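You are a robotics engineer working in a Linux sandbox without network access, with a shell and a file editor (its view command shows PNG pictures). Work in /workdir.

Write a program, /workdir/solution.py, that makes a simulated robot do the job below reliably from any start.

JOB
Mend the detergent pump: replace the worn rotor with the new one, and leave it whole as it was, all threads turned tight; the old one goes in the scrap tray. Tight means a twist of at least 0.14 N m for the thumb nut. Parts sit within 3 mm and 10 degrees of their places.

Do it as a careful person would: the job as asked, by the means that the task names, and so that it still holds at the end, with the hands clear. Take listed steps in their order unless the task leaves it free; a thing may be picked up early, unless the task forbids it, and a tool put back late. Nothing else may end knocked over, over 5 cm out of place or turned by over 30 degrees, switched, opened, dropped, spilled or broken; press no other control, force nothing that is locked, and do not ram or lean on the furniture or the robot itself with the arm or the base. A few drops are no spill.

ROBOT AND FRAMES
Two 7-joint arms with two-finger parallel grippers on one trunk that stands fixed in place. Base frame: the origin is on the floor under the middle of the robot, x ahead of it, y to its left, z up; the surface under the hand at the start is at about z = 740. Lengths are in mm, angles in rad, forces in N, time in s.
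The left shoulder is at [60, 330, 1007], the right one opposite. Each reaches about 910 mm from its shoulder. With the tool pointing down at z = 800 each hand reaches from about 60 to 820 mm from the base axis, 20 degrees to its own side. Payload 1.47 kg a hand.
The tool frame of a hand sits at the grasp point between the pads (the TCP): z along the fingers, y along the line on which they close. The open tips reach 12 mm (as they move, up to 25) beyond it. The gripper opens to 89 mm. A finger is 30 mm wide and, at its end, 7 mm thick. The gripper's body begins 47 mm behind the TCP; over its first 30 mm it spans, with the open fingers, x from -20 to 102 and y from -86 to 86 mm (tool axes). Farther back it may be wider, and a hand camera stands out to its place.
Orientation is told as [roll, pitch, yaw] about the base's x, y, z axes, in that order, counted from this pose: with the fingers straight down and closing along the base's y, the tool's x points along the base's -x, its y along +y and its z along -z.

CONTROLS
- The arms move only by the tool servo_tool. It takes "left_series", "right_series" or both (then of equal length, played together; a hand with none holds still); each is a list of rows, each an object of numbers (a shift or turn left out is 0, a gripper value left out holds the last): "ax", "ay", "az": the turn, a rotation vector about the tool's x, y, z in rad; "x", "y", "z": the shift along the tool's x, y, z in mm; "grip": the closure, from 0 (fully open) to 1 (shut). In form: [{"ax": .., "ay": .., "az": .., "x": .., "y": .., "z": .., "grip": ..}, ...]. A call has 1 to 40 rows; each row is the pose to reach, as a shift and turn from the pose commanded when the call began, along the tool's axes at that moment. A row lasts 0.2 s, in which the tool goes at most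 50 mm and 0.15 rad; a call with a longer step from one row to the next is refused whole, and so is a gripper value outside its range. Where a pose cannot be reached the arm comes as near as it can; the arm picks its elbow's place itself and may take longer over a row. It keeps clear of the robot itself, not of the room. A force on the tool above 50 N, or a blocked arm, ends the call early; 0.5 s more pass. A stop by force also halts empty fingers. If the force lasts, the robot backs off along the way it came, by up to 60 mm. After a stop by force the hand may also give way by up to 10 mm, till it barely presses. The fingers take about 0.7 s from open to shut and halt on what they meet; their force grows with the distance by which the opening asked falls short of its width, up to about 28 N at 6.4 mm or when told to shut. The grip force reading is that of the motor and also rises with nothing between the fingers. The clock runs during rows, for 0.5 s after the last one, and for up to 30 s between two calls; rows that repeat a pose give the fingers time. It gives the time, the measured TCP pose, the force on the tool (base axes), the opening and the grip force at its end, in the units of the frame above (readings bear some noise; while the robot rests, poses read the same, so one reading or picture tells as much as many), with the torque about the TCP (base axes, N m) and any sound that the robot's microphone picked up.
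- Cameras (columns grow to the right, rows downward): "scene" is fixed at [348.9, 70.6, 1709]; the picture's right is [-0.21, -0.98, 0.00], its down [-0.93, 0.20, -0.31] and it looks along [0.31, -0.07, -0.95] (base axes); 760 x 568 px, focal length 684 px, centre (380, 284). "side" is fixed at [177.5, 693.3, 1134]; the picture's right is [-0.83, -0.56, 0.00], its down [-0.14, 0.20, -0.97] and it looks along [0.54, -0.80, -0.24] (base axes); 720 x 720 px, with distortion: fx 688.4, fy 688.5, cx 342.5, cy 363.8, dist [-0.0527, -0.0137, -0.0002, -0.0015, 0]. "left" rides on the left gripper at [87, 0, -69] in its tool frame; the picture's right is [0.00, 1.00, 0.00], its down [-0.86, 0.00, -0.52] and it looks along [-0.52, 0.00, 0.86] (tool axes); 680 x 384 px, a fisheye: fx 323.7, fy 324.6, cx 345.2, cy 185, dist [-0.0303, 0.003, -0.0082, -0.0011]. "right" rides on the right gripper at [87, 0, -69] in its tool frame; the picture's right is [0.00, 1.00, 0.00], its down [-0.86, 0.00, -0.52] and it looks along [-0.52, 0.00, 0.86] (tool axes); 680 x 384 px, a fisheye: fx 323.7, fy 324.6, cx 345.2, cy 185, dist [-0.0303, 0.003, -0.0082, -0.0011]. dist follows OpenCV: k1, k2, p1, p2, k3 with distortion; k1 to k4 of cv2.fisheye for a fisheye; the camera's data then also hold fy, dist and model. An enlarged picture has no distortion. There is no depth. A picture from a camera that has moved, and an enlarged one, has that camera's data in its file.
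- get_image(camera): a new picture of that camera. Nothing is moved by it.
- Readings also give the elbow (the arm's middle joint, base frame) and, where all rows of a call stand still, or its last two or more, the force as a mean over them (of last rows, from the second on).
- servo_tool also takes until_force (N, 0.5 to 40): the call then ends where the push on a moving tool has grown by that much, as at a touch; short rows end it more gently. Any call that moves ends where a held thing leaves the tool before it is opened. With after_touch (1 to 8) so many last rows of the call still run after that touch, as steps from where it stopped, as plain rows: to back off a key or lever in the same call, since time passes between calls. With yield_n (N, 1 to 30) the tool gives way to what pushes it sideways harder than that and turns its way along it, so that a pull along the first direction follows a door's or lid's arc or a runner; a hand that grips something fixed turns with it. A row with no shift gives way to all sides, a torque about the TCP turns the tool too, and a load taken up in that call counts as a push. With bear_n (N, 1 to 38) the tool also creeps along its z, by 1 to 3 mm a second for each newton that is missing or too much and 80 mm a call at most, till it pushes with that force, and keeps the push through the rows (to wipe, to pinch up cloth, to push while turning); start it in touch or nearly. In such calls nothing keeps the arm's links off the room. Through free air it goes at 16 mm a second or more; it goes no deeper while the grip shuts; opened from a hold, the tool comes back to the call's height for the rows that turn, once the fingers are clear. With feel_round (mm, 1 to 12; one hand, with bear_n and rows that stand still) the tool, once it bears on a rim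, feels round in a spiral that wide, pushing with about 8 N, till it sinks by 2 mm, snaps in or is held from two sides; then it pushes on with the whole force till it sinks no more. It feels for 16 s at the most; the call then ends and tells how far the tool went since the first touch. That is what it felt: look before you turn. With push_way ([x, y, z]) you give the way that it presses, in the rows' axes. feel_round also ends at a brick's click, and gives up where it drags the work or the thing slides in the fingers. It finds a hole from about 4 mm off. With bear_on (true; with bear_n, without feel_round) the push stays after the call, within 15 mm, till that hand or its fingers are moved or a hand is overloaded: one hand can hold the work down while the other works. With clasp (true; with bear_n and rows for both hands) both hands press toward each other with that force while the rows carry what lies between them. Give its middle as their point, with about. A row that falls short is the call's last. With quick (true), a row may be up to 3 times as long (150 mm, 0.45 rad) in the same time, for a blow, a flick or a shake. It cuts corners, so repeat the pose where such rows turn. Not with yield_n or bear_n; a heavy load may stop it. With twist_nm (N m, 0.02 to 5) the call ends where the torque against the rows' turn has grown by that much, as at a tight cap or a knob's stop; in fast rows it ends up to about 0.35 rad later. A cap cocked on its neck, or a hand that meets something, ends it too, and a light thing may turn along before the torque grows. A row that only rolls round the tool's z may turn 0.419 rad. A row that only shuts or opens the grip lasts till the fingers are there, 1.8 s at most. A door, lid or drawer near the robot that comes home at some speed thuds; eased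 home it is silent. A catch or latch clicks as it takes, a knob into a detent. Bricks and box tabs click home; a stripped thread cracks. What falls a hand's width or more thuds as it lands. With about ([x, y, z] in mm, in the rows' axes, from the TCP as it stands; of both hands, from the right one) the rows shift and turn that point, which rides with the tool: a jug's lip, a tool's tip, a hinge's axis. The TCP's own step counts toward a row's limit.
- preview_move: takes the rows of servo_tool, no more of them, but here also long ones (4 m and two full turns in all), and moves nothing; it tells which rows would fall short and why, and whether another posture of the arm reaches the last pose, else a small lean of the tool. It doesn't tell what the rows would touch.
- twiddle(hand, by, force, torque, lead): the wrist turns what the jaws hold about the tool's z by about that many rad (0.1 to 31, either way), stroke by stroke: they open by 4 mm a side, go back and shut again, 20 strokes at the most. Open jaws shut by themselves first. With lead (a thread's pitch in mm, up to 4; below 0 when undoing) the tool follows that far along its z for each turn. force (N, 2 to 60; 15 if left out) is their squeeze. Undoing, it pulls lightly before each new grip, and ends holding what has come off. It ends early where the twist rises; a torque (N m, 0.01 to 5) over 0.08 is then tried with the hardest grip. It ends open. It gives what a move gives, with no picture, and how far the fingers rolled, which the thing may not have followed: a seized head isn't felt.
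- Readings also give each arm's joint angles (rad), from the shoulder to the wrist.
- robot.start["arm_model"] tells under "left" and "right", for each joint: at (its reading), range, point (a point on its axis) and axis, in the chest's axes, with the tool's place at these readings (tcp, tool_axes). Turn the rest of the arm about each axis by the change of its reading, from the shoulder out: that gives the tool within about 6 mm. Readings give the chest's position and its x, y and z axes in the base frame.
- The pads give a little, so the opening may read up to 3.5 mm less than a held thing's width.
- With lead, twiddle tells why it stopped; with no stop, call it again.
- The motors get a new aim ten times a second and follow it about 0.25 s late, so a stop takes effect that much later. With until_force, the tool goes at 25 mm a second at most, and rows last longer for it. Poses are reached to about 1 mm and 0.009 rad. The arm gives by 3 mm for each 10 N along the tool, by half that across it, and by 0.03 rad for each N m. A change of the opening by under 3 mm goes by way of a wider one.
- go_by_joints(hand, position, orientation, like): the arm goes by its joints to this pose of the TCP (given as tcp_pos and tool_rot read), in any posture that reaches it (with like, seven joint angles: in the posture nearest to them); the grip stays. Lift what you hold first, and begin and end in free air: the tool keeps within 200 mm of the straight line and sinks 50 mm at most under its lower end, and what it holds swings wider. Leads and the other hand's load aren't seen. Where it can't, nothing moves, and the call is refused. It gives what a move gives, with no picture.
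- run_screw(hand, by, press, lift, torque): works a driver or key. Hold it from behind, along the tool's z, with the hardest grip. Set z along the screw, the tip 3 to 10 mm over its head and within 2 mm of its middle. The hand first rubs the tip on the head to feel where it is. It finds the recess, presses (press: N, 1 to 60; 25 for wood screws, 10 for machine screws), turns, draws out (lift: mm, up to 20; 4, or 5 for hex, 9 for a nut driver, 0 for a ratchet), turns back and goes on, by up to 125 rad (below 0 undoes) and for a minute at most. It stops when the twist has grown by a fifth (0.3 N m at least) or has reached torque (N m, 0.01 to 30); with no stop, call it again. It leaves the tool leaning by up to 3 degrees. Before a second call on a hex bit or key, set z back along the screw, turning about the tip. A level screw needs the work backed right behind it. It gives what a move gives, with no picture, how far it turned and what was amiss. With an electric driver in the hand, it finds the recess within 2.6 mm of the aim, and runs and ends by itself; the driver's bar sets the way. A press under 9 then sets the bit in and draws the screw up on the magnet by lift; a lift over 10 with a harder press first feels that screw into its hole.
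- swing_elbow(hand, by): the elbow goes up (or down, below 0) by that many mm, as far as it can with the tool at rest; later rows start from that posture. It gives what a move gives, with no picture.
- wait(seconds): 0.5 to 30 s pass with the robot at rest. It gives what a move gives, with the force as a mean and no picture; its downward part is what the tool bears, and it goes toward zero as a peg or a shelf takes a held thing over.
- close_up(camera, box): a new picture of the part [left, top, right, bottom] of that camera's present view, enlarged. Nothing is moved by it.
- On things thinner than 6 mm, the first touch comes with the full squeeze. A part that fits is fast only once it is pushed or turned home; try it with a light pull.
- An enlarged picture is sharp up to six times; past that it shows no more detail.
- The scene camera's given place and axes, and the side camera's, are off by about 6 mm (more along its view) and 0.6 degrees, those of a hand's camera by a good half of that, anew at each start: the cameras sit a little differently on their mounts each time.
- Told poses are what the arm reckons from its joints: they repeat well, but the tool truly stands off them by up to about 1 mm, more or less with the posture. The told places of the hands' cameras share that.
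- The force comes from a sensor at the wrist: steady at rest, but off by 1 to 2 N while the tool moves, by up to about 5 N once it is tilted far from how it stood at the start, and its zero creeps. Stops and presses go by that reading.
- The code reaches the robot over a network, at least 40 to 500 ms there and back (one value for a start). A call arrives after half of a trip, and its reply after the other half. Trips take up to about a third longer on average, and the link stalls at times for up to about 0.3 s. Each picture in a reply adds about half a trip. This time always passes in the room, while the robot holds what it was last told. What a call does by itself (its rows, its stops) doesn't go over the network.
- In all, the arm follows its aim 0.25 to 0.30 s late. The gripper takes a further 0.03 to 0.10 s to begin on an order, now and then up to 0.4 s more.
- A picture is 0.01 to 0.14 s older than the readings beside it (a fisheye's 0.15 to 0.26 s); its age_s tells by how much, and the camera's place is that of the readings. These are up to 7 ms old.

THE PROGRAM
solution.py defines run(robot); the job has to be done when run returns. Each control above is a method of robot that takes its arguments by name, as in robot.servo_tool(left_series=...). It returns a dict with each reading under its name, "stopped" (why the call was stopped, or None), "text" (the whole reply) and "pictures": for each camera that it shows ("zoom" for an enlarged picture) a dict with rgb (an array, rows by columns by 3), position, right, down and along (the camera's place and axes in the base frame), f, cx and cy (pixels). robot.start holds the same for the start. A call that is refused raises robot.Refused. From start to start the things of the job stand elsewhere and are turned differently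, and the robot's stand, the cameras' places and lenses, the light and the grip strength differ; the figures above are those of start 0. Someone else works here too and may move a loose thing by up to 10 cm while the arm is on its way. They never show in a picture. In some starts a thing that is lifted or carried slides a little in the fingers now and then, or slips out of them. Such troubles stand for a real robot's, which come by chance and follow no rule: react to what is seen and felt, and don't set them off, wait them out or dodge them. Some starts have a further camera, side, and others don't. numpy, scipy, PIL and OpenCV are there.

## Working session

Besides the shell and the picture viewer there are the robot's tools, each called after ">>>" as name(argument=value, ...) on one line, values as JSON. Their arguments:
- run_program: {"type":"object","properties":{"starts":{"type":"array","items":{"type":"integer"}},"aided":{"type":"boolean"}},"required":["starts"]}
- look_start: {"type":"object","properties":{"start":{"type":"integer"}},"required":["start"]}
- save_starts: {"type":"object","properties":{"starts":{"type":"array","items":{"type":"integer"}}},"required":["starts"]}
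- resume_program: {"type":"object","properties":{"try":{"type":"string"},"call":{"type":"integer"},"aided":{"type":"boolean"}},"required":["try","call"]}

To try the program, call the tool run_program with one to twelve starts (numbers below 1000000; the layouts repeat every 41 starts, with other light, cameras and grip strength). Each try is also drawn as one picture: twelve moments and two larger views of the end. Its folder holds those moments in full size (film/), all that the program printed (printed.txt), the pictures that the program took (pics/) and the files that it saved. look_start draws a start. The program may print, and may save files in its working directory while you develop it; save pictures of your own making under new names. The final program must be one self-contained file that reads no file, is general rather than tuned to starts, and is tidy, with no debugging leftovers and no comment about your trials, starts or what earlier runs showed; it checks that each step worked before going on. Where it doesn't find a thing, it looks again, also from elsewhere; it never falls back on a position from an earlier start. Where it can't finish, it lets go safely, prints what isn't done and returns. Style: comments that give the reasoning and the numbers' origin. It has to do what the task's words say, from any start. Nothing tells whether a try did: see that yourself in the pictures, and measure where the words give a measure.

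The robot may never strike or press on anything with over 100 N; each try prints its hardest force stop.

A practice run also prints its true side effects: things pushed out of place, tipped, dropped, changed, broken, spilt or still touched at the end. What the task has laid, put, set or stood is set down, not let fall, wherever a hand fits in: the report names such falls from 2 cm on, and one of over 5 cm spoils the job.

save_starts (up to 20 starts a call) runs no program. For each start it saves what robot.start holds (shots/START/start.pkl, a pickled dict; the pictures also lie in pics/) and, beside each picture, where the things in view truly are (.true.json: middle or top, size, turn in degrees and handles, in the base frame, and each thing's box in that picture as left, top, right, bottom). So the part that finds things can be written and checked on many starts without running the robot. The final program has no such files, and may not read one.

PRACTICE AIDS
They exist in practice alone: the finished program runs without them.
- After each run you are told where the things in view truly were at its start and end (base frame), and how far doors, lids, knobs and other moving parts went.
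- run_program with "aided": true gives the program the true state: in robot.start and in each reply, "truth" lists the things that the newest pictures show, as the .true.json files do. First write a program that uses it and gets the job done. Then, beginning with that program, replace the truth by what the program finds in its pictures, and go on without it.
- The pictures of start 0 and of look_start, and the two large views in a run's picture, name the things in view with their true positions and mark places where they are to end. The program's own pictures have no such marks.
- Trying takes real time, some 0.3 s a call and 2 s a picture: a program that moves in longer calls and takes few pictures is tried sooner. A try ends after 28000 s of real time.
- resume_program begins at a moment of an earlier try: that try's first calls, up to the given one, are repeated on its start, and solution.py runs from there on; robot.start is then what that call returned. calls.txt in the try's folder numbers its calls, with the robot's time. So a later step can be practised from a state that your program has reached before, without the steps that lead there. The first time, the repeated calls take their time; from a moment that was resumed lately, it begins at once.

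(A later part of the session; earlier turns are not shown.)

```bash
cd /workdir && cat src/60_bench.py
```

```text
# ---------------------------------------------------------------- finding and moving things

class Bench:
    """What stands on the table, and how to find it, take it and put it down."""

    def __init__(self, robot):
        self.hands = [Hand(robot, "left"), Hand(robot, "right")]
        self.worker, self.helper = self.hands
        self.overhead = Overhead(robot)
        self.level = 740.0                   # the table, as the task gives it, till it is measured
        self.pump = self.leaflet = self.bare = None
        self.nuts = [make_nut(), make_nut()]
        self.cover = make_cover()
        self.worn, self.new = make_rotor("worn rotor", OCHRE, "brown"), make_rotor("new rotor", GREEN, "green")
        self.tray = Part("scrap tray", TRAY, TRAY_BULK, "red", (4000, 20000))
        self.parts = [*self.nuts, self.cover, self.worn, self.new, self.tray]

    # ------------------------------------------------------------ keeping clear

    def obstacles(self, skip=()):
        """The solids that stand on the table, each with its pose."""
        skip = [*skip, *(hand.load for hand in self.hands)]
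        things = [(PUMP_BULK, self.pump), (LEAFLET_BULK, self.leaflet)]
        things += [(part.bulk, part.where) for part in self.parts if part.seen and part not in skip]
        return [(solid, where) for bulk, where in things if where is not None for solid in bulk]

    def ground(self, points, obstacles, margin=0.0):
        """The height of the table, or of what stands on it, at each point's place."""
        sky = self.level + 400
        starts = np.concatenate([points[..., :2], np.full_like(points[..., :1], sky)], -1)
        top = np.full(points.shape[:-1], self.level)
        for solid, where in obstacles:
            back = inverse(where)
            top = np.maximum(top, sky - solid.entry(carry(back, starts), -back[:3, 2], margin))
        return top

    def overlap(self, hand, tools, opening, margin, floor=0.0, obstacles=None):
        """For each pose, how much higher the hand and its load must be to clear everything."""
        points = hand_points(round(opening))
        if hand.load:
            points = np.vstack([points, carry(hand.held, hand.load.corners), carry(hand.held, lattice(hand.load.bulk[:1], 14))])
        points = np.array([carry(tool, points) for tool in tools])
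        ground = self.ground(points, self.obstacles() if obstacles is None else obstacles, margin)
        return (np.maximum(ground, self.level + floor) - points[..., 2]).max(1)

    def travel(self, hand, tool, opening=None):
        """Goes to a pose in free air, over whatever is in the way.

        A load is carried low, so that it falls only a little if it slips: 36 mm clears all the loose
        things, also one that somebody has just moved.
        """
        line = hand.line(tool, int(gap(tool[:3, 3], hand.aim[:3, 3]) / 10) + 16)
        tools = [hand.tool_at(stance) for stance in line]
        heights = line[:, 2] + self.overlap(hand, tools, max(hand.opening, opening or 0), 12, floor=36)
        kept = [0, -1] if hand.load else slice(None)
        heights[kept] = np.maximum(heights[kept], line[kept, 2])
        run = np.linspace(0, gap(line[0], line[-1]) + 50 * np.linalg.norm(line[-1, 3:] - line[0, 3:]), len(line))
        way = line.copy()
        way[:, 2] = (heights - 1.2 * abs(run[:, None] - run)).max(1)
        hand.follow(np.vstack([line[:1], way, line[-1:]]), opening)

    def park(self, hand):
        """Draws an arm back beside its shoulder, out of the other's way and of the scene camera's."""
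        if not hand.parked:
            self.travel(hand, self.upright(hand, np.r_[hand.shoulder[:2] + [260, 150 * hand.sign], 990]))
            hand.unwind()
            hand.parked = True

    def use(self, hand):
        self.park(self.other(hand))
        if hand.twisted and not hand.load:
            self.park(hand)
        return hand

    def other(self, hand):
        return self.hands[hand is self.hands[0]]

    def upright(self, hand, place, yaw=None):
        """The tool straight down at a place; without a yaw, with the wrist about as it is."""
        return pose(place, hand.heading(place) + hand.turn(0.8) if yaw is None else yaw) @ DOWN

    def aimed(self, hand, point, distance, turn):
        """The tool pointing at a place from that distance, with room to roll the wrist all round.

        It leans outward no more than its reach, or the leaflet behind the place, makes it.
        """
        for tool in hand.leaning(point, hand.heading(point) + turn):
            tool = tool @ pose([0, 0, -distance])
            rolled = [tool @ pose(yaw=yaw) for yaw in np.arange(12) * PI / 6]
            if hand.reaches(tool) and self.overlap(hand, rolled, 70, 10).max() <= 0:
                return tool
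        raise Mishap(f"the {hand.side} camera can't get near enough")

    # ------------------------------------------------------------ finding

    def lookouts(self, near=None):
        """Cameras, one after another, each brought to where it has a view of the table."""
        def from_above(hand, place, turn):
            self.use(hand)
            # The hand stops short of what it can't reach, and well before the leaflet.
            way = place[:2] - hand.shoulder[:2]
            place = hand.shoulder[:2] + unit(way) * np.clip(np.linalg.norm(way) - 40, 300, 620)
            self.travel(hand, hand.tool_at(np.r_[place, self.level + 190, turn, 0, 0]), FULLY_OPEN)
            return hand

        if near is not None and self.worker.calibrated and not self.worker.parked:
            yield from_above(self.worker, near, self.worker.turn(0.8))
        for hand in self.hands:
            self.park(hand)
        yield self.overhead
        for hand in (self.worker, self.helper):
            for y in (300, 100):
                for turn in (1.2, 2 * PI - 1.2):
                    yield from_above(hand, np.array([520, y * hand.sign]), turn)

    def on_leaflet(self, view, point):
        if self.leaflet is None:
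            return False
        eye, point = carry(inverse(self.leaflet), [view.camera[:3, 3], point])
        return LEAFLET_BULK[0].entry(eye, point - eye) < 1

    def find_pump(self):
        """Finds the pump roughly, and the leaflet, whose pictures of pumps and parts must be ignored."""
        for camera in self.lookouts():
            view = camera.look()
            colours = Colours(view, self.level)
            patches = colours.blobs("blue", 50, 900, bridge=4)
            tried = [search(view, PUMP, turned(patch.mean(0) + [0, 0, self.level], PI, 0.1), 24, 2)
                     for patch in sorted(patches, key=lambda patch: patch[:, 0].mean())[:5]]
            pump, score = max(tried, key=lambda found: found[1], default=(None, 0))
            # The real pump scores about 0.9, a printed one under 0.5.
            if score > 0.65:
                break
        else:
            raise Stuck("the pump was not found")
        self.pump = pump
        bare = ndimage.binary_closing(colours.shows("bare", MAP + [0, 0, self.level]))
        self.bare = 2 * ndimage.distance_transform_edt(bare)
        prints = [patch for patch in colours.blobs("blue", 0, 900, bridge=4) if gap(patch.mean(0), pump[:3, 3]) > 100]
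        if prints:
            prints = np.vstack(prints)
            lowest = prints[prints[:, 0] < prints[:, 0].min() + 150]
            edge = [lowest[:, 0].min() - 20, lowest[:, 1].mean() + 40, self.level]
            self.leaflet = search(view, LEAFLET, [pose(edge, yaw) for yaw in np.arange(-0.6, 0.61, 0.03)], 170, 5)[0]
        self.hands.sort(key=lambda hand: gap(hand.shoulder, pump[:3, 3]))
        self.worker, self.helper = self.hands
        return camera

    def around(self, hand, point, distance, look=()):
        """Views from four sides, got by turning the wrist over a point; look is as for Hand.look."""
        turns = np.linspace(0.9, 2 * PI - 0.9, 4)[::1 if hand.turn() < PI else -1]
        self.travel(hand, self.aimed(hand, point, distance, turns[0]), 70)
        views = []
        for turn in turns:
            if views:
                hand.roll(hand.stance(hand.aim)[3] - turn, last=[{}] * 2)
            views.append(hand.look(*look))
        return views

    def circle(self, hand, shape, where, size, height):
        """Sights an upright thing from four sides, to calibrate a camera by; (view, fitted pose) pairs."""
        sights = []
        for view in self.around(hand, where[:3, 3], height, (carry(where, [0, 0, size]), 1.2 * size + 12)):
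            guess = search(view, shape, [where @ pose(yaw=yaw) for yaw in (-0.1, -0.05, 0, 0.05, 0.1)], 14, 1)[0]
            seen, quality = fit([view], shape, guess, [4, 4, 4, 0.006, 0.006, 0.05])
            if quality < 0.6:
                raise Mishap(f"the {hand.side} camera lost sight of its mark")
            sights.append((view, seen))
        return sights

    def measure_pump(self):
        """Measures the pump, the table's height and the working hand's camera, each against the others."""
        camera = self.find_pump()
        hand, rough = self.use(self.worker), self.pump
        # The scene camera may be 25 mm out, so first a look from well above.
        self.travel(hand, self.upright(hand, carry(rough, [0, 0, 180])), 70)
        view = hand.look(carry(rough, [0, 0, 60]), 110)
        guess, score = search(view, PUMP, [rough @ pose(yaw=yaw) for yaw in (-0.1, 0, 0.1)], 36, 1.5)
        if score < 0.5:
            raise Mishap("the pump is not where it was seen")
        self.pump = guess
        sights = self.circle(hand, PUMP, guess, 60, 130)
        # Seen only from above, a camera that sits high can't be told from a pump that stands low;
        # a touch on the knob tells.
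        place = np.mean([seen[:3, 3] for _, seen in sights], 0)
        hand.move(self.upright(hand, [*place[:2], self.level + KNOB_TOP + finger_reach(0) + 12]), 0)
        if not hand.feel([0, 0, -24], 3):
            raise Mishap("the cover's knob was not felt")
        self.level = hand.tool[2, 3] - finger_reach(0) - KNOB_TOP
        hand.rise(20)
        pump = hand.calibrate(sights, 60, self.level)
        # Its shape looks the same half a turn on, but for the black hoses.
        self.pump = pump @ pose(yaw=min((0, PI), key=lambda yaw: np.nanmean(
            [sample(view.log, view.pixels(carry(seen @ pose(yaw=yaw), HOSES))) for view, seen in sights])))
        if camera is self.overhead:
            shift = pose(self.pump[:3, 3] - rough[:3, 3])
            self.overhead.camera = shift @ self.overhead.camera
            self.leaflet = None if self.leaflet is None else shift @ self.leaflet

    def recognise(self, camera, part, place):
        """Looks closely at a place; the part's pose, if that is what lies there."""
        step = max(1.0, part.radius / 25)
        view = camera.look(place + [0, 0, part.height / 2], part.radius + 10 + 15 * step)
        poses = turned(place, 0 if part.round else PI, 2.5 * step / part.radius)
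        guess = search(view, part.shape, poses, 16 * step, step)[0]
        where, quality = fit([view], part.shape, guess, [2, 2, 1, 0, 0, 0 if part.round else 0.1], 2 * step)
        return above(where, place[2] - where[2, 3]) if quality > 0.6 else None

    def suspects(self, view, part):
        """Places in a wide view where the part may lie, the likeliest first."""
        last = (self.pump if part.where is None else part.where)[:3, 3]
        if part.colour:
            patches = Colours(view, self.level).blobs(part.colour, 12, *part.area)
            places = sorted((patch.mean(0) for patch in patches), key=lambda place: gap(place, last))
        else:
            # The cover has too little colour to make a patch, so its outline is tried all around.
            tiles = [[last[0] + x, last[1] + y, self.level] for x, y in product(range(-160, 161, 80), repeat=2)]
            tried = sorted((search(view, part.shape, turned(tile, PI, 0.1), 40, 4) for tile in tiles), key=lambda found: -found[1])
            places = [where[:3, 3] for where, score in tried if score > 0.3 and gap(where[:3, 3], self.pump[:3, 3]) > 70]
        # At a flat angle the room beyond the table would pass for things on it.
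        eye = view.camera[:3, 3]
        places = [np.r_[place[:2], self.level] for place in places if gap(place, eye) < 1.7 * (eye[2] - self.level)]
        return [place for place in places if self.vacant(part, place) and not self.on_leaflet(view, place + [0, 0, 12])][:6]

    def examine(self, part, place):
        """Looks round a place from all sides; the part's pose, whichever way up it lies there, or None."""
        hand = self.use(min((hand for hand in self.hands if hand.calibrated), key=lambda hand: gap(hand.shoulder, place)))
        scenes = [Colours(view, self.level) for view in self.around(hand, place, 170)]
        # The cover may have dropped back over the studs, where its edges are lost among the pump's.
        seats = [self.pump @ pose([0, 0, COVER_SEAT])] if part is self.cover else []
        guesses = [where for where in part.guess(scenes, place + [0, 0, 45], 80, seats) if self.vacant(part, part.middle(where))]
        for _ in range(2):
            if not guesses:
                break
            middle = part.middle(guesses[0])
            views = self.around(hand, middle, 115, (middle, part.radius + 15))
            for view in views:
                view.hiders.append((PUMP_BULK[0], self.pump))
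            # A nut looks much the same upside down, but then it would hover, or be sunk in the table.
            where, quality = part.settle(views, guesses, lambda where, quality: quality - 0.03 * min(abs(self.hover(part, where)), 8))
            if quality > 0.5:
                return where
            guesses = [where for where in guesses if gap(part.middle(where), middle) > 20]
        return None

    def hover(self, part, where):
        """How far over the table, or over what stands on it, a part in that pose is."""
        corners = carry(where, part.corners)
        return (corners[:, 2] - self.ground(corners, self.obstacles([part]))).min()

    def vacant(self, part, point):
        """Whether a point is clear of the part's twin, if it has one."""
        return all(gap(point, twin.middle()) > 16 for twin in self.parts if twin.name == part.name and twin is not part and twin.seen)

    def hunt(self, part):
        """Finds a part that is not where it was, or was never seen.

        One close look does for what was merely moved. It can't tell which way up a nut is, and after
        two misses running it isn't trusted for the others either.
        """
        glance = part is self.tray or not (part.fallen or part.round or part.misses > 1)
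        examined = []
        for camera in self.lookouts(None if part.where is None else part.where[:3, 3]):
            places = self.suspects(camera.look(), part)
            for place in places if glance else []:
                where = self.recognise(camera, part, place)
< truncated lines 269-303 >
...losing level and across its axis.
        If it stands, any yaw does that, but along the part is best: then its arms or its plate show
        well in the hand's camera. If it lies, the best grip leaves the least to do to stand it up.
        """
        waist, top = carry(part.where, part.spine[5]), part.where[:3, 2]
        stands = abs(top[2]) > 0.98
        along = yaw_of(self.pump if part.round else part.where) if stands else np.arctan2(top[1], top[0])
        behind = finger_reach(part.width) - (part.spine[5, 2] - part.tips)
        found = []
        for offset in np.arange(0, 2 * PI, PI / 12 if stands else PI):
            for pitch in [0] if straight else np.arange(-0.3, 0.65, 0.1):
                for aside in [0] if straight else [0, 6, 10]:
                    tool = pose(waist, along + offset) @ DOWN @ pitched(pitch) @ pose([aside, 0, -behind])
                    if hand.reaches(tool):
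                        slant = slant_of(inverse(tool) @ part.where)
                        cost = 10 * abs(slant) + 20 * (slant < -0.5) + 2 * abs(wrap(offset, PI)) + 0.03 * aside
                        found.append((cost + 0.03 * abs(hand.stance(tool)[3] - hand.turn()), tool))
        return sorted(found, key=lambda grip: grip[0])

    def plan_grip(self, hand, part, straight):
        """The best grip that meets nothing else, as its cost, the tool's pose and the opening, or None.

        A straight grip is the full one, from right above an upright part. Any other only has to hold
        till the part is set down again.
        """
        grips = [] if straight and tilt_of(part.where) > 0.2 else self.grips(hand, part, straight)
        if part.seat is not None:
            # On the pump there is room by design, for fingers that open 8 mm to each side.
            return (*grips[0], part.width + 16) if grips else None
        others, own = self.obstacles([part]), [(solid, part.where) for solid in part.bulk[:-1]]
        tips = np.vstack([solid.corners for solid in fingers(part.width)])
        for room, margin, share in ((24, 6, 0.6), (14, 3, 0.6), (8, 1, 0.6), (8, 1, 0.25)):
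            for cost, tool in grips:
                lift = max(self.overlap(hand, [tool], part.width + room, margin, 1, others)[0],
                           self.overlap(hand, [tool], part.width + 1, 0.5, 1, own)[0], 0)
                held = inverse(above(tool, lift)) @ part.where
                spine = carry(held, part.spine)
                covered = ((abs(spine[:, 0]) < 14.5) & (spine[:, 2] < finger_reach(part.width) - 2)).mean()
                # When it is set down, the part must touch the table about as soon as the fingers do.
                release = DOWN @ pitched(np.clip(slant_of(held), *PITCHES))
                drop = carry(release @ held, part.corners)[:, 2].min() - carry(release, tips)[:, 2].min()
                if lift < 0.5 if straight else covered > share and drop < 1:
                    return cost + 6 - margin, above(tool, lift), part.width + room
        return None

    def fetch(self, part, hand):
        """Has the part standing where that hand can take it with a straight grip.

        If it lies tipped over, hemmed in or too far off, either hand moves it to a free spot, and
        stands it up as far as it can in one go.
        """
        for _ in range(6):
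            if not part.seen:
                self.hunt(part)
            if not part.fallen and self.plan_grip(hand, part, True):
                return
            plans = {mover: self.plan_grip(mover, part, False) for mover in self.hands}
            movers = [mover for mover in self.hands if plans[mover]]
            on_knob = part is self.cover and tilt_of(part.where) > 2.9
            if movers and not on_knob:
                mover = self.use(min(movers, key=lambda mover: plans[mover][0] - mover.calibrated))
                self.pick(mover, part, False)
            else:
                mover = self.pinch(part)
            self.lift_off(mover, 22 if part.middle()[2] > self.level + 40 else 4)
            if on_knob:
                mover = self.hand_over(mover)
            self.set_down(mover, [mover, hand])
        raise Mishap(f"the {part.name} doesn't stay upright")

    def pinch(self, part):
        """Grips a part that no proper grip reaches, from above by whatever sticks out most; gives the hand."""
        points, others, pinches = carry(part.where, lattice(part.shape, 3)), self.obstacles([part]), []
        for hand, yaw, aside in product(self.hands, np.arange(24) * PI / 12, (0, -10, 10, -20, 20)):
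            tools = (tool @ pose([aside, 0, 0]) for tool in hand.leaning(part.middle(), yaw_of(part.where) + yaw))
            tool = next((tool for tool in tools if hand.reaches(tool)), None)
            if tool is None:
                continue
            x, y, _ = carry(inverse(tool), points).T
            across = y[abs(x) < 17]
            if len(across) and np.ptp(across) < FULLY_OPEN - 12:
                tool, opening = tool @ pose([0, (across.min() + across.max()) / 2, 0]), np.ptp(across) + 10
                tool = tool @ pose([0, 0, 15 - finger_reach(opening)])
                tool = above(tool, max(0, *(self.overlap(hand, [tool], wide, 1, 2, others)[0] for wide in (opening, opening - 12))))
                x, _, z = carry(inverse(tool), points).T
                covered = ((abs(x) < 13) & (z < finger_reach(opening) - 2)).mean()
                if covered > 0.03:
                    merit = covered - 0.004 * opening + 0.3 * hand.calibrated - tool[2, 2] - 0.01 * abs(hand.stance(tool)[3] - PI)
                    pinches.append((merit, hand, tool, opening))
        if not pinches:
            part.doubt()
            raise Mishap(f"neither hand can grip the {part.name} where it lies")
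        _, hand, tool, opening = max(pinches, key=lambda pinch: pinch[0])
        self.travel(self.use(hand), above(tool, 40), opening)
        if hand.feel([0, 0, -40], 5, step=2.5):
            part.doubt()
            raise Mishap(f"the fingers met something on their way to the {part.name}")
        hand.grip(0)
        hand.load, hand.held, hand.pinching = part, inverse(hand.tool) @ part.where, True
        return hand

    def hand_over(self, giver):
        """Passes the cover, pinched upside down, to the other hand by its knob; gives the hand that has it then.

        The hands lie level and face each other, so each makes half of the turn. Their fingers close
        crosswise, which keeps them 20 mm apart.
        """
        cover, taker = giver.load, self.other(giver)
        self.travel(giver, pose([420, 0, self.level + 180], PI, [-giver.sign * PI / 2, 0]) @ DOWN)
        cover.where = giver.tool @ giver.held
        tools = [cover.where @ pose([0, 0, cover.tips + finger_reach(cover.width)], yaw) @ DOWN for yaw in (-PI / 2, PI / 2)]
        tool = max(tools, key=lambda tool: tool[2, 0])              # the camera on top
        self.travel(taker, tool @ pose([0, 0, -50]), 56)
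        if not taker.feel(50 * tool[:3, 2], 5, step=2.5):
            taker.grip(0)
        keeper, leaver = giver, taker
        if abs(taker.opening - cover.width) < 2.5:
            keeper, leaver, giver.load = taker, giver, None
            self.close_on(taker, cover)
        leaver.grip(FULLY_OPEN)
        leaver.move(leaver.aim @ pose([0, 0, -60]))
        self.park(leaver)
        return keeper

    def take(self, part, hand):
        self.fetch(part, hand)
        self.pick(self.use(hand), part, True)

    def pick(self, hand, part, straight):
        # A fallen part has just been measured from all sides, and so has the cover on the pump.
        measured = part.fallen or part is self.cover and part.seat is not None
        if not hand.calibrated and not measured:
            part.where = hand.calibrate(self.circle(hand, part.shape, part.where, part.radius, 110),
                                        part.radius, part.where[2, 3])
        for looks in range(4):
            plan = self.plan_grip(hand, part, straight)
            if plan is None:
                raise Mishap(f"the {part.name} is out of the {hand.side} hand's reach")
            (_, tool, opening), middle = plan, part.middle()
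            # From the grip up to where the tips are 6 mm over the part.
            clear = carry(part.where, part.corners)[:, 2].max() - carry(tool, hand_points(round(opening)))[:, 2].min() + 6
            off = inverse(above(tool, clear + 25)) @ hand.aim
            if looks and np.linalg.norm(off[:3, 3]) < 12 and Rotation.from_matrix(off[:3, :3]).magnitude() < 0.3:
                break
            self.travel(hand, above(tool, clear + 25), opening)
            if not measured:
                self.spot(hand, part, 12)
        hand.move(above(tool, clear), opening)
        if hand.feel([0, 0, -clear], 5, step=2.5):
            part.doubt()
            raise Mishap(f"the fingers met something on their way to the {part.name}")
        if part.seat is None and not measured:
            # It may have been moved since the last look. Between the fingers it lies in shade.
            self.spot(hand, part, 5, least=0.4)
            if gap(part.middle(), middle) > 3:
                raise Mishap(f"the {part.name} has shifted")
        self.close_on(hand, part)

    def close_on(self, hand, part):
        hand.grip(0)
        if abs(hand.opening - part.width) > 2.5:
            part.doubt()
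            raise Mishap(f"the fingers missed the {part.name}")
        hand.load, hand.held, hand.pinching = part, inverse(hand.tool) @ part.where, False
        part.misses = 0
        hand.held[1, 3] = 0                          # the fingers centre it between them
        if part.round:
            hand.held[:3, :3] = (pitched(-slant_of(hand.held)) @ DOWN)[:3, :3]

    def lift_off(self, hand, by):
        """Draws the load straight up, and no harder than a free part needs."""
        part = hand.load
        seat, part.seat = part.seat, None
        if hand.feel([0, 0, by], 14, step=2):
            hand.load = None
            part.seat = seat
            part.doubt()
            raise Mishap(f"the {part.name} is stuck")

    def check_hold(self, hand):
        """Measures how the load sits in the fingers, as it may have slid; whether it was made out."""
        part, where = hand.load, hand.tool @ hand.held
        view = hand.look(part.middle(where), part.radius + 10)
        pads = hand.tool @ pose([0, 0, finger_reach(part.width) - 7])
        twist = 0 if part.round else 1
        found, quality = fit([view], part.shape_anywhere, where, [0.7, 0.3, 0.3, 0.004, 0.008, 0.02 * twist], 1.0, pads)
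        if quality < 0.75 or gap(found[:3, 3], where[:3, 3]) > 1.2:
            slides = [pads @ nudge([0, 0, z, 0, pitch, yaw]) @ inverse(pads) @ where
                      for z in (-4, 0, 4) for pitch in np.linspace(-0.2, 0.2, 5) for yaw in {-0.08 * twist, 0, 0.08 * twist}]
            guess = search(view, part.shape_anywhere, slides, 7, 0.7)[0]
            slid, better = fit([view], part.shape_anywhere, guess, [3, 0.5, 3, 0.02, 0.1, 0.08 * twist], 1.5, pads)
            if better > quality + 0.04:
                found, quality = slid, better
        if quality > 0.5:
            hand.held = inverse(hand.tool) @ found
        return quality > 0.5

    def holding_at(self, hand, where):
        """The tool's pose that has the load there, or half a turn on, whichever is the shorter way."""
        tools = [where @ pose(yaw=yaw) @ inverse(hand.held) for yaw in (0, PI)]
        return min(tools, key=lambda tool: abs(hand.stance(tool)[3] - hand.turn()) + 10 * (not hand.reaches(tool)))

    def standing(self, hand, place, turn, pitch):
        """The tool's pose that has the load's middle over a place, and its lowest point at that height."""
        tool = hand.tool_at(np.r_[place, turn, 0, 0]) @ pitched(pitch)
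        where = tool @ hand.held
        lowest = carry(where, hand.load.corners)[:, 2].min()
        return pose([*(place - hand.load.middle(where))[:2], place[2] - lowest]) @ tool

    def free_spots(self, part, hands):
        """Places on bare table for the part, with room for fingers, that these hands reach with ease."""
        near = part.where[:3, 3] if gap(part.where[:3, 3], self.pump[:3, 3]) < 60 else self.pump[:3, 3]
        room = max(part.radius + 25, 55)
        places = MAP[::8, ::8][self.bare[::8, ::8] > room] + [0, 0, self.level]
        places = [place for place in places if all(330 < gap(place, hand.shoulder) < 640 for hand in hands)]
        around = lathe([(radius, 0) for radius in np.linspace(0, room, 7)])
        # Spots toward the robot come first: they keep the hand away from the leaflet.
        for place in sorted(places, key=lambda place: gap(place, near) + 0.5 * (place[0] - near[0])):
            if self.ground(place + around, self.obstacles(), 6).max() <= self.level:
                yield place

    def set_down(self, hand, hands):
        """Stands the load on a free spot that these hands reach, as nearly upright as the tool can pitch."""
        def over(place):
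            slant = 0 if hand.pinching else slant_of(hand.held)
            # The tool pitches far only with the camera outward. Else it is turned well aside from that,
            # so that a part which had to be taken from the wrong end lies better next time.
            turn = PI if slant > 0.2 else PI + np.copysign(1.1, hand.turn() - PI)
            return self.standing(hand, place, turn, np.clip(slant, *PITCHES) * (slant > -0.5))

        for place in self.free_spots(hand.load, hands):
            tool = over(place)
            # Pitched near the shoulder, the arm would fold up and swing its elbow down.
            least = 170 if tool[2, 2] < -0.9 else 340
            if hand.reaches(tool, least) and self.overlap(hand, [above(tool, 8)], hand.opening + 12, 8)[0] <= 0:
                self.travel(hand, above(tool, 20))
                if hand.calibrated and not hand.pinching:
                    self.check_hold(hand)
                return self.lower(hand, over(place))
        raise Stuck(f"there is no room on the table for the {hand.load.name}")

    def lower(self, hand, tool):
        """Lowers the load to where it should touch, and on till it does; then lets go."""
        early = 18 if hand.pinching else 6           # what is only pinched may have swung down
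        hand.move(above(tool, early))
        if not hand.feel([0, 0, -2 * early - 2], 3):
            raise Mishap(f"nothing bore the {hand.load.name}")
        self.let_go(hand)

    def let_go(self, hand, seat=None):
        part, hand.load = hand.load, None
        where = hand.tool @ hand.held
        part.at(pose([*where[:2, 3], self.level], yaw_of(where)) if seat is None else seat, seat)
        if hand.pinching or tilt_of(where) > 0.45:   # up to there it rights itself
            part.lose(where)
        hand.grip(min(hand.opening + 12, FULLY_OPEN))
        hand.move(hand.aim @ pose([0, 0, -(part.height - part.tips + 15)]))
```

```bash
cd /workdir && cat src/70_job.py
```

```text
# ---------------------------------------------------------------- the job

TRIES = 7
# The nuts must take 0.14 N m. The wrist reads a twist to about 0.05 N m, and the fingers slip round
# the nut at about 0.45 N m, so the aim lies between.
TIGHT = 0.21


class Job(Bench):

    def persist(self, step, *arguments):
        """Does a step, again and again if need be; each try begins with empty hands in free air."""
        for attempt in range(TRIES):
            try:
                if attempt:
                    self.free_hands()
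                return step(*arguments)
            except Mishap as mishap:
                print(f"{mishap}; trying again")
        raise Stuck("too many tries failed")

    def free_hands(self):
        for hand in self.hands:
            if hand.parked:
                continue
            if hand.load:
                hand.feel([0, 0, 20], 12, step=2.5)
                self.set_down(hand, [hand])
            else:
                if 5 < hand.opening < 34:
                    hand.grip(hand.opening + 9)
                hand.rise(max(self.level + 130 - hand.aim[2, 3], 5))

    def on_pump(self, x, height):
        return self.pump @ pose([x, 0, height])

    def survey(self):
        self.measure_pump()
        for part, x, height in (*zip(self.nuts, STUDS, [NUT_SEAT] * 2), (self.cover, 0, COVER_SEAT), (self.worn, 0, ROTOR_SEAT)):
            part.at(self.on_pump(x, height), self.on_pump(x, height))

    def find_loose(self):
        """The job isn't begun before the new rotor and the tray are known to be there."""
        for part in (self.new, self.tray):
            if not part.seen:
                self.hunt(part)

    # ------------------------------------------------------------ threads

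    def at_nut(self, hand, nut, yaw=None):
        return self.upright(hand, carry(nut.where, [0, 0, nut.tips + finger_reach(nut.width)]), yaw)

    def reach_nut(self, hand, nut, way):
        """Brings the open fingers round a nut on its stud, and measures how high it sits."""
        yaw = hand.heading(nut.where[:3, 3]) + PI + way * 2.2
        self.travel(hand, above(self.at_nut(hand, nut, yaw), 24), 32)
        self.measure_nut(hand, nut)
        if hand.feel(self.at_nut(hand, nut)[:3, 3] - hand.aim[:3, 3], 5, step=2):
            raise Mishap("the fingers met something on their way to the nut")

    def measure_nut(self, hand, nut):
        """How high over the table a nut's foot is on its stud, by a picture."""
        view = hand.look(nut.middle(), 24)
        stud = nut.seat[:2, 3]
        tried = [fit([view], NUT[:1], pose([*stud, self.level + height]), [0.15, 0.15, 3, 0, 0, 0])
                 for height in np.arange(NUT_SEAT, NUT_FREE + 1, 2)]
        where, quality = max(tried, key=lambda found: found[1])
        if quality < 0.6:
            nut.lose(nut.where)
            raise Mishap("the nut is not on its stud")
        nut.where = pose([*stud, where[2, 3]], yaw_of(self.pump))
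        return where[2, 3] - self.level

    def regrip(self, hand, nut, way):
        """Opens, winds the wrist back for a stroke that way (1 tightens), and shuts on the nut.

        The fingers open only 4 mm a side, as they pass close by the cover's knob.
        """
        hand.roll(hand.sign * hand.wrist - way * WRIST_STOP, first=[{"grip": 1 - 30 / FULLY_OPEN}])
        hand.through([self.at_nut(hand, nut, yaw_of(hand.aim @ DOWN))])
        hand.grip(0)
        if abs(hand.opening - nut.width) > 2.5:
            raise Mishap("the fingers missed the nut")

    def turn(self, hand, nut, by, **options):
        """Turns the gripped nut, and keeps count of its height on the thread."""
        before = hand.wrist
        stopped = hand.roll(by, **options)
        nut.where = above(nut.where, hand.sign * (hand.wrist - before) / (2 * PI) * PITCH)
        nut.where[2, 3] = np.clip(nut.where[2, 3], self.level + NUT_SEAT, self.level + NUT_FREE)
        return stopped

    def undo(self, hand, nut):
        """Unscrews a nut till a light pull lifts it; ends holding it over its stud."""
        self.reach_nut(hand, nut, -1)
        for _ in range(14):
            self.regrip(hand, nut, -1)
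            if self.turn(hand, nut, -2 * WRIST_STOP):
                raise Mishap("the hand was stopped while undoing the nut")
            if nut.where[2, 3] > self.level + NUT_FREE - 1.2:
                hand.held = inverse(hand.tool) @ nut.where
                if not hand.feel([0, 0, 6], 5):
                    break
        else:
            raise Mishap("the nut doesn't come off")
        hand.held[:3, :3] = DOWN[:3, :3]
        hand.load, hand.pinching = nut, False
        self.lift_off(hand, 8)

    def tighten(self, nut):
        if nut.seat is None:
            self.fit_nut(nut)
        hand = self.use(self.worker)
        self.reach_nut(hand, nut, 1)
        zero = hand.moment[2]
        for stroke in range(20):
            if not stroke or hand.sign * hand.wrist < 1 - WRIST_STOP:
                self.regrip(hand, nut, 1)
            if self.turn(hand, nut, hand.sign * hand.wrist + WRIST_STOP, twist_nm=0.12) and self.snug(hand, nut, zero):
                break
        else:
            raise Mishap("the nut doesn't get tight")
        hand.grip(30)
        hand.rise(24)
        if self.measure_nut(hand, nut) > NUT_SEAT + 1.5:
            raise Mishap("the nut is tight before it is down on the cover")

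    def snug(self, hand, nut, zero):
        """Turns on in short steps while the nut resists; whether it got tight before the wrist ran out.

        Once down, it gains about 0.07 N m in each step. The twist is read as a step ends, since the
        stiff wrist soon unwinds at rest, and two steps running must show it.
        """
        twists = []
        while hand.sign * hand.wrist > -WRIST_STOP - 0.1:
            self.turn(hand, nut, 0.08)
            twists.append(hand.moment[2] - zero)
            if len(twists) > 1 and min(twists[-2:]) >= TIGHT:
                return True
            if len(twists) > 2 and max(twists[-3:]) < 0.06:
                break
        return False

    # ------------------------------------------------------------ taking apart

    def take_off(self, part):
        """Has a part off the pump and on the table."""
        hand = self.use(self.worker)
        if part.seat is None:
            return self.fetch(part, hand)
        if part.round:
            self.undo(hand, part)
        else:
            self.pick(hand, part, True)
            self.lift_off(hand, STUD_TOP - COVER_SEAT + 3)
        self.set_down(hand, [hand])

    def drop_pose(self, hand):
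        """The tool's pose that stands the held rotor in the tray; pitched outward if the tray is far."""
        middle = carry(self.tray.where, [0, 0, TRAY_FLOOR])
        toward = unit(np.r_[hand.shoulder[:2] - middle[:2], 0])
        for pitch in (0, 0.2, 0.35, 0.5, 0.62):
            turns = [PI] if pitch else sorted(np.linspace(0.8, 2 * PI - 0.8, 7), key=lambda turn: abs(turn - hand.turn()))
            for nearer in (0, 12):
                for turn in turns:
                    tool = self.standing(hand, middle + nearer * toward, turn, pitch)
                    corners = carry(inverse(self.tray.where) @ tool @ hand.held, self.worn.corners)
                    fits = (abs(corners[:, :2]) < np.array(TRAY_INSIDE) - 7).all()
                    if fits and hand.reaches(tool) and self.overlap(hand, [above(tool, 4)], 28, 3)[0] <= 0.5:
                        return tool
        return None

    def in_tray(self, part):
        return (abs(carry(inverse(self.tray.where), part.middle())) < [*TRAY_INSIDE, 26]).all()

    def scrap(self):
        """Has the worn rotor in the tray."""
        worn, hand = self.worn, self.use(self.worker)
        for part in (self.tray, worn):
            if not part.seen:
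                self.hunt(part)
        if self.in_tray(worn):
            return
        self.take(worn, hand)
        if worn.seat is not None:
            # The shaft is square, so the new rotor must go on turned just as this one was.
            self.shaft = pose(worn.seat[:3, 3], yaw_of(worn.where))
            self.lift_off(hand, SHAFT_TOP - ROTOR_SEAT + 3)
        if self.drop_pose(hand) is None:
            self.set_down(hand, self.hands)
            hand = self.helper
            self.take(worn, hand)
        for look in (True, False):
            tool = self.drop_pose(hand)
            if tool is None:
                self.tray.seen = False
                raise Mishap("the tray is out of reach")
            if look:
                self.travel(hand, above(tool, 34))
                self.spot(hand, self.tray, 25)
                self.check_hold(hand)
        hand.move(above(tool, 34))
        if hand.feel([0, 0, -28], 5, step=3):
            self.tray.seen = False
            raise Mishap("the hand met something on its way into the tray")
        self.lower(hand, tool)
        worn.at(pose([*worn.where[:2, 3], self.level + TRAY_FLOOR], yaw_of(worn.where)))
        hand.rise(35)
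        self.spot(hand, self.tray, 8)
        self.spot(hand, worn, 14)
        if not self.in_tray(worn):
            raise Mishap("the worn rotor is not in the tray")

    # ------------------------------------------------------------ putting together

    def put_on(self, part, seat, rim):
        """Takes a part and sets it on its seat; rim is how far over that it must find its hole."""
        hand = self.worker
        self.take(part, hand)
        self.travel(hand, self.holding_at(hand, above(seat, rim + 10)))
        for _ in range(3):
            if not self.check_hold(hand) or tilt_of(hand.held @ DOWN) > 0.2 or abs(hand.held[0, 3]) > 7:
                raise Mishap(f"the {part.name} has slid too far in the fingers")
            hand.move(self.holding_at(hand, above(seat, rim + 3)))
            hand.feel([0, 0, -rim - 7], 4)
            if self.short_of(hand, seat) > 2.5:
                hand.send([{}] * 3, bear_n=6, feel_round=4)
            if self.short_of(hand, seat) < 2.5:
                self.let_go(hand, seat)
                return None if part.round else self.check_seat(hand, part)
            hand.feel([0, 0, rim + 10 - self.short_of(hand, seat)], 14, step=2)
        raise Mishap(f"the {part.name} doesn't go on")

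    def check_seat(self, hand, part):
        """Makes sure by a picture that a part sits as the task asks: within 3 mm and 10 degrees."""
        view = hand.look(part.middle(), part.radius + 10)
        where, quality = fit([view], part.shape_anywhere, part.seat, [0.5, 0.5, 0, 0, 0, 0.03])
        # A part that sits 3 mm too high meets less than 0.6 of these edges.
        if quality < 0.6 or gap(where[:3, 3], part.seat[:3, 3]) > 3 or abs(yaw_of(inverse(part.seat) @ where)) > 0.17:
            part.lose(part.where)
            raise Mishap(f"the {part.name} is not seated")

    def short_of(self, hand, seat):
        return (hand.tool @ hand.held)[2, 3] - seat[2, 3]

    def fit_rotor(self):
        self.put_on(self.new, self.shaft, SHAFT_TOP - ROTOR_SEAT)

    def fit_cover(self):
        self.put_on(self.cover, self.on_pump(0, COVER_SEAT), STUD_TOP - COVER_SEAT)

    def fit_nut(self, nut):
        self.put_on(nut, self.on_pump(STUDS[self.nuts.index(nut)], NUT_FREE), STUD_TOP - NUT_FREE)

    def withdraw(self):
        for hand in self.hands:
            self.park(hand)

    def steps(self):
        return [("measure the pump", self.survey),
                ("find the new rotor and the tray", self.find_loose),
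                ("take off the first nut", self.take_off, self.nuts[0]),
                ("take off the second nut", self.take_off, self.nuts[1]),
                ("take off the cover", self.take_off, self.cover),
                ("put the worn rotor in the scrap tray", self.scrap),
                ("fit the new rotor", self.fit_rotor),
                ("fit the cover", self.fit_cover),
                ("fit and tighten the first nut", self.tighten, self.nuts[0]),
                ("fit and tighten the second nut", self.tighten, self.nuts[1]),
                ("draw the hands back", self.withdraw)]


def run(robot):
    job = Job(robot)
    steps = job.steps()
    try:
        while steps:
            job.persist(*steps[0][1:])
            steps.pop(0)
        print("The pump is mended.")
    except (Stuck, robot.Refused) as why:
        print(f"Stopped, as {why}. Not done: " + "; ".join(step[0] for step in steps) + ".")
        try:
            job.persist(job.free_hands)
            job.withdraw()
        except (Mishap, Stuck, robot.Refused) as why:
            print(f"The hands could not be cleared, as {why}.")
```

```bash
cd /workdir && sed -n 255,310p src/60_bench.py; cat src/50_parts.py
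```

```text
        return all(gap(point, twin.middle()) > 16 for twin in self.parts if twin.name == part.name and twin is not part and twin.seen)

    def hunt(self, part):
        """Finds a part that is not where it was, or was never seen.

        One close look does for what was merely moved. It can't tell which way up a nut is, and after
        two misses running it isn't trusted for the others either.
        """
        glance = part is self.tray or not (part.fallen or part.round or part.misses > 1)
        examined = []
        for camera in self.lookouts(None if part.where is None else part.where[:3, 3]):
            places = self.suspects(camera.look(), part)
            for place in places if glance else []:
                where = self.recognise(camera, part, place)
                if where is not None:
                    return part.at(where)
            if part is self.tray or glance and camera is not self.overhead:
                continue
            # On the pump a part doesn't stand out as a patch, so the pump is always searched early.
            for place in places[:2] + [self.pump[:3, 3]] * (camera is self.overhead) + places[2:]:
                if all(gap(place, done) > 55 for done in examined) and min(gap(place, hand.shoulder) for hand in self.hands) < 880:
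                    examined.append(place)
                    where = self.examine(part, place)
                    if where is not None:
                        return part.at(where, fallen=True)
        raise Mishap(f"the {part.name} was not found")

    def spot(self, hand, part, span, least=0.55):
        """Measures an upright part afresh from near by; it must be within span of where it was.

        least is the share of its outline that must show. Where it is gone, up to 0.3 seems to.
        """
        view = hand.look(part.middle(), part.radius + span + 6, past_load=True)
        if part.seat is None:
            view.hiders += self.obstacles([part])
        play = 0 if part.round else min(span / 40, 8 / part.radius)
        guess = search(view, part.shape, [part.where @ pose(yaw=yaw) for yaw in set(np.linspace(-play, play, 7))], span, 1)[0]
        where, quality = fit([view], part.shape, guess, [1.5, 1.5, 0, 0, 0, play / 4])
        if quality < least:
            part.seen, part.seat, part.misses = False, None, part.misses + 1
            raise Mishap(f"the {part.name} is not where it was")
        part.where = where

    # ------------------------------------------------------------ taking and putting down

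    def grips(self, hand, part, straight):
        """The grips that the arm reaches, the best first: each a cost and the tool's pose.

        Every part is gripped on something round, with the fingers closing level and across its axis.
        If it stands, any yaw does that, but along the part is best: then its arms or its plate show
        well in the hand's camera. If it lies, the best grip leaves the least to do to stand it up.
        """
        waist, top = carry(part.where, part.spine[5]), part.where[:3, 2]
        stands = abs(top[2]) > 0.98
        along = yaw_of(self.pump if part.round else part.where) if stands else np.arctan2(top[1], top[0])
        behind = finger_reach(part.width) - (part.spine[5, 2] - part.tips)


# ---------------------------------------------------------------- the loose things

class Part:
    """A loose thing: how it looks, how it is gripped and where it is."""

    def __init__(self, name, shape, bulk, colour, area, width=0.0, tips=0.0, waist=0.0, round_=False):
        self.name, self.shape = name, shape
        self.shape_anywhere = shape                    # how it looks when it may not be over the table
        self.bulk = bulk                               # the room that it takes; it is gripped by the last solid
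        self.colour, self.area = colour, area          # of its patch in a colour map, least and most
        self.width, self.tips = width, tips            # across the grip; the fingertips' height over its foot
        self.waist = waist                             # the height of its widest part
        self.round = round_                            # the others look the same only half a turn on
        self.corners = np.vstack([solid.corners for solid in bulk])
        self.radius, self.height = np.linalg.norm(self.corners[:, :2], axis=1).max(), self.corners[:, 2].max()
        self.spine = np.linspace([0, 0, bulk[-1].corners[:, 2].min()], [0, 0, self.height], 11)
        self.filling = np.vstack([filling(solid) for solid in shape[:2]])
        self.where = None                              # its last known pose
        self.seen = False                              # whether it is still believed to be there
        self.seat = None                               # its place on the pump, while it is fitted
        self.fallen = False                            # whether it may lie other than upright on the table
        self.misses = 0                                # looks that didn't show it since it was last gripped

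    def middle(self, where=None):
        return carry(self.where if where is None else where, [0, 0, self.height / 2])

    def at(self, where, seat=None, fallen=False):
        self.where, self.seen, self.seat, self.fallen = where, True, seat, fallen

    def lose(self, where):
        """Notes that it lies somewhere about there, and any way up."""
        self.where, self.seen, self.seat, self.fallen = where, False, None, True

    def doubt(self):
        """Notes that the fingers may have knocked it, unless it is fitted."""
        if self.seat is None:
            self.lose(self.where)

    def likeness(self, scenes, middles, turns, width):
        """How well (0 to 1) many poses, given by their middles and turns, agree with some views' colours."""
        def at(points):
            return middles[:, None] + (points - [0, 0, self.height / 2]) @ turns.as_matrix().transpose(0, 2, 1)

        if self.colour:
            # All through its bulk it must show its colour, from every side.
            points = at(self.filling)
            return np.mean([scene.shows(self.colour, points) for scene in scenes], axis=(0, 2))
        inner, outer = (at(COVER_RIM + side * width * COVER_OUTWARD) for side in (-1, 1))
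        return np.mean([scene.veiled(inner, outer) for scene in scenes], axis=(0, 2))

    def guess(self, scenes, point, span, likely):
        """Poses in which it may lie within span of a point, by views from all round; the likeliest first.

        Random poses are scored, and the best are shaken ever more gently, each keeping what improves it.
        """
        random = np.random.default_rng(0)
        middles = point + random.uniform(-1, 1, (60000, 3)) * [span, span, 45]
        turns = Rotation.from_rotvec(random.normal(0, 2.0 if self.colour else 0.35, (60000, 3)) * [1, 1, 0])
        turns = turns * Rotation.from_rotvec(random.uniform(0, PI, (60000, 1)) * [0, 0, 1])
        scores = np.concatenate([self.likeness(scenes, middles[i:i + 4000], turns[i:i + 4000], 8) for i in range(0, 60000, 4000)])
        best = np.argsort(-scores)[:60]
        for width in np.geomspace(8, 1.5, 20):
            shakes = random.normal(0, 0.7 * width, (60, 50, 6)) * random.uniform(0.2, 1, (60, 50, 1))
            shakes[:, 0] = 0
            shakes, best = shakes.reshape(-1, 6), best.repeat(50)
            middles, turns = middles[best] + shakes[:, :3], Rotation.from_rotvec(shakes[:, 3:] / self.radius) * turns[best]
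            scores = self.likeness(scenes, middles, turns, width)
            best = scores.reshape(60, 50).argmax(1) + 50 * np.arange(60)
        poses = np.array([nudge(np.r_[middles[i], turns[i].as_rotvec()]) @ pose([0, 0, -self.height / 2]) for i in best] + likely)
        scores = self.likeness(scenes, np.array([self.middle(where) for where in poses]), Rotation.from_matrix(poses[:, :3, :3]), 1.5)
        return poses[np.argsort(-scores)]

    def variants(self, guesses):
        """The poses worth fitting at the first guess's place: upright, on its side, and the other guesses there."""
        middle, found = self.middle(guesses[0]), []
        rests = [pose(middle, yaw) @ nudge([0, 0, 0, tilt, 0, 0]) @ pose([0, 0, -self.height / 2])
                 for tilt in (0, PI / 2) for yaw in np.arange(6) * PI / 6] if self.colour else []
        for where in [*rests, *guesses]:
            if gap(self.middle(where), middle) < 20 and not any(self.alike(where, other) for other in found):
                found.append(where)
        return found[:24] + [self.flipped(where) for where in found[:24]]

    def alike(self, where, other):
        return (np.linalg.norm(carry(where - other, self.spine[[0, -1]])) < 5
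                and (self.round or abs(where[:3, 0] @ other[:3, 0]) > 0.95))

    def flipped(self, where):
        """The pose turned over about its widest part, which then looks as before."""
        return where @ nudge([0, 0, 2 * self.waist, PI, 0, 0])

    def settle(self, views, guesses, merit):
        """The best fit to some close views near the first guess, free in every way; as for fit.

        A fit may catch on a shadow, so the best ones by merit are shaken, also flipped, and fitted again.
        """
        random, middle = np.random.default_rng(0), pose([0, 0, self.height / 2])
        shake = np.array([1, 1, 1, 2 / self.radius, 2 / self.radius, 0])
        spread = [3, 3, 3, 0.3, 0.3, 0 if self.round else 0.3]
        starts, tried = self.variants(guesses), []
        for _ in range(4):
            for where in starts:
                for reach in (5, 1.5):
                    where, quality = fit(views, self.shape_anywhere, where, spread, reach, where @ middle)
                tried.append((where, quality))
            tried.sort(key=lambda found: -merit(*found))
            starts = [start @ middle @ nudge(random.normal(0, size, 6) * shake) @ inverse(middle)
                      for where, _ in tried[:4]
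                      for start, size in ((where, 0.5), (where, 1), (where, 1.5), (self.flipped(where), 0.3))]
        return tried[0]


def make_rotor(name, tint, colour):
    # The tips stay just over the cross arm, so they also stay out of the housing.
    bulk = [slab(23.5, 7, 12.5), Solid(drum(8, 12.5, 25))]
    return Part(name, rotor_shape(tint), bulk, colour, (120, 1800), width=16, tips=13.5, waist=11)


def make_nut():
    # The tips end 2.5 mm over the foot, so the pads cover all of the knurled rim.
    bulk = [Solid(drum(6, 0, 6)), Solid(drum(10.6, 6, 16))]
    return Part("thumb nut", NUT, bulk, "black", (150, 1500), width=21.2, tips=2.5, waist=11, round_=True)


def make_cover():
    cover = Part("cover", cover_shape(False), [slab(60, 36, 4), Solid(drum(15, 4, 22))], None, None, width=30, tips=7, waist=2)
    # Over the blue pump the plate is lighter than what lies round it, over the table darker.
    cover.shape_anywhere = cover_shape(True)
    return cover
```

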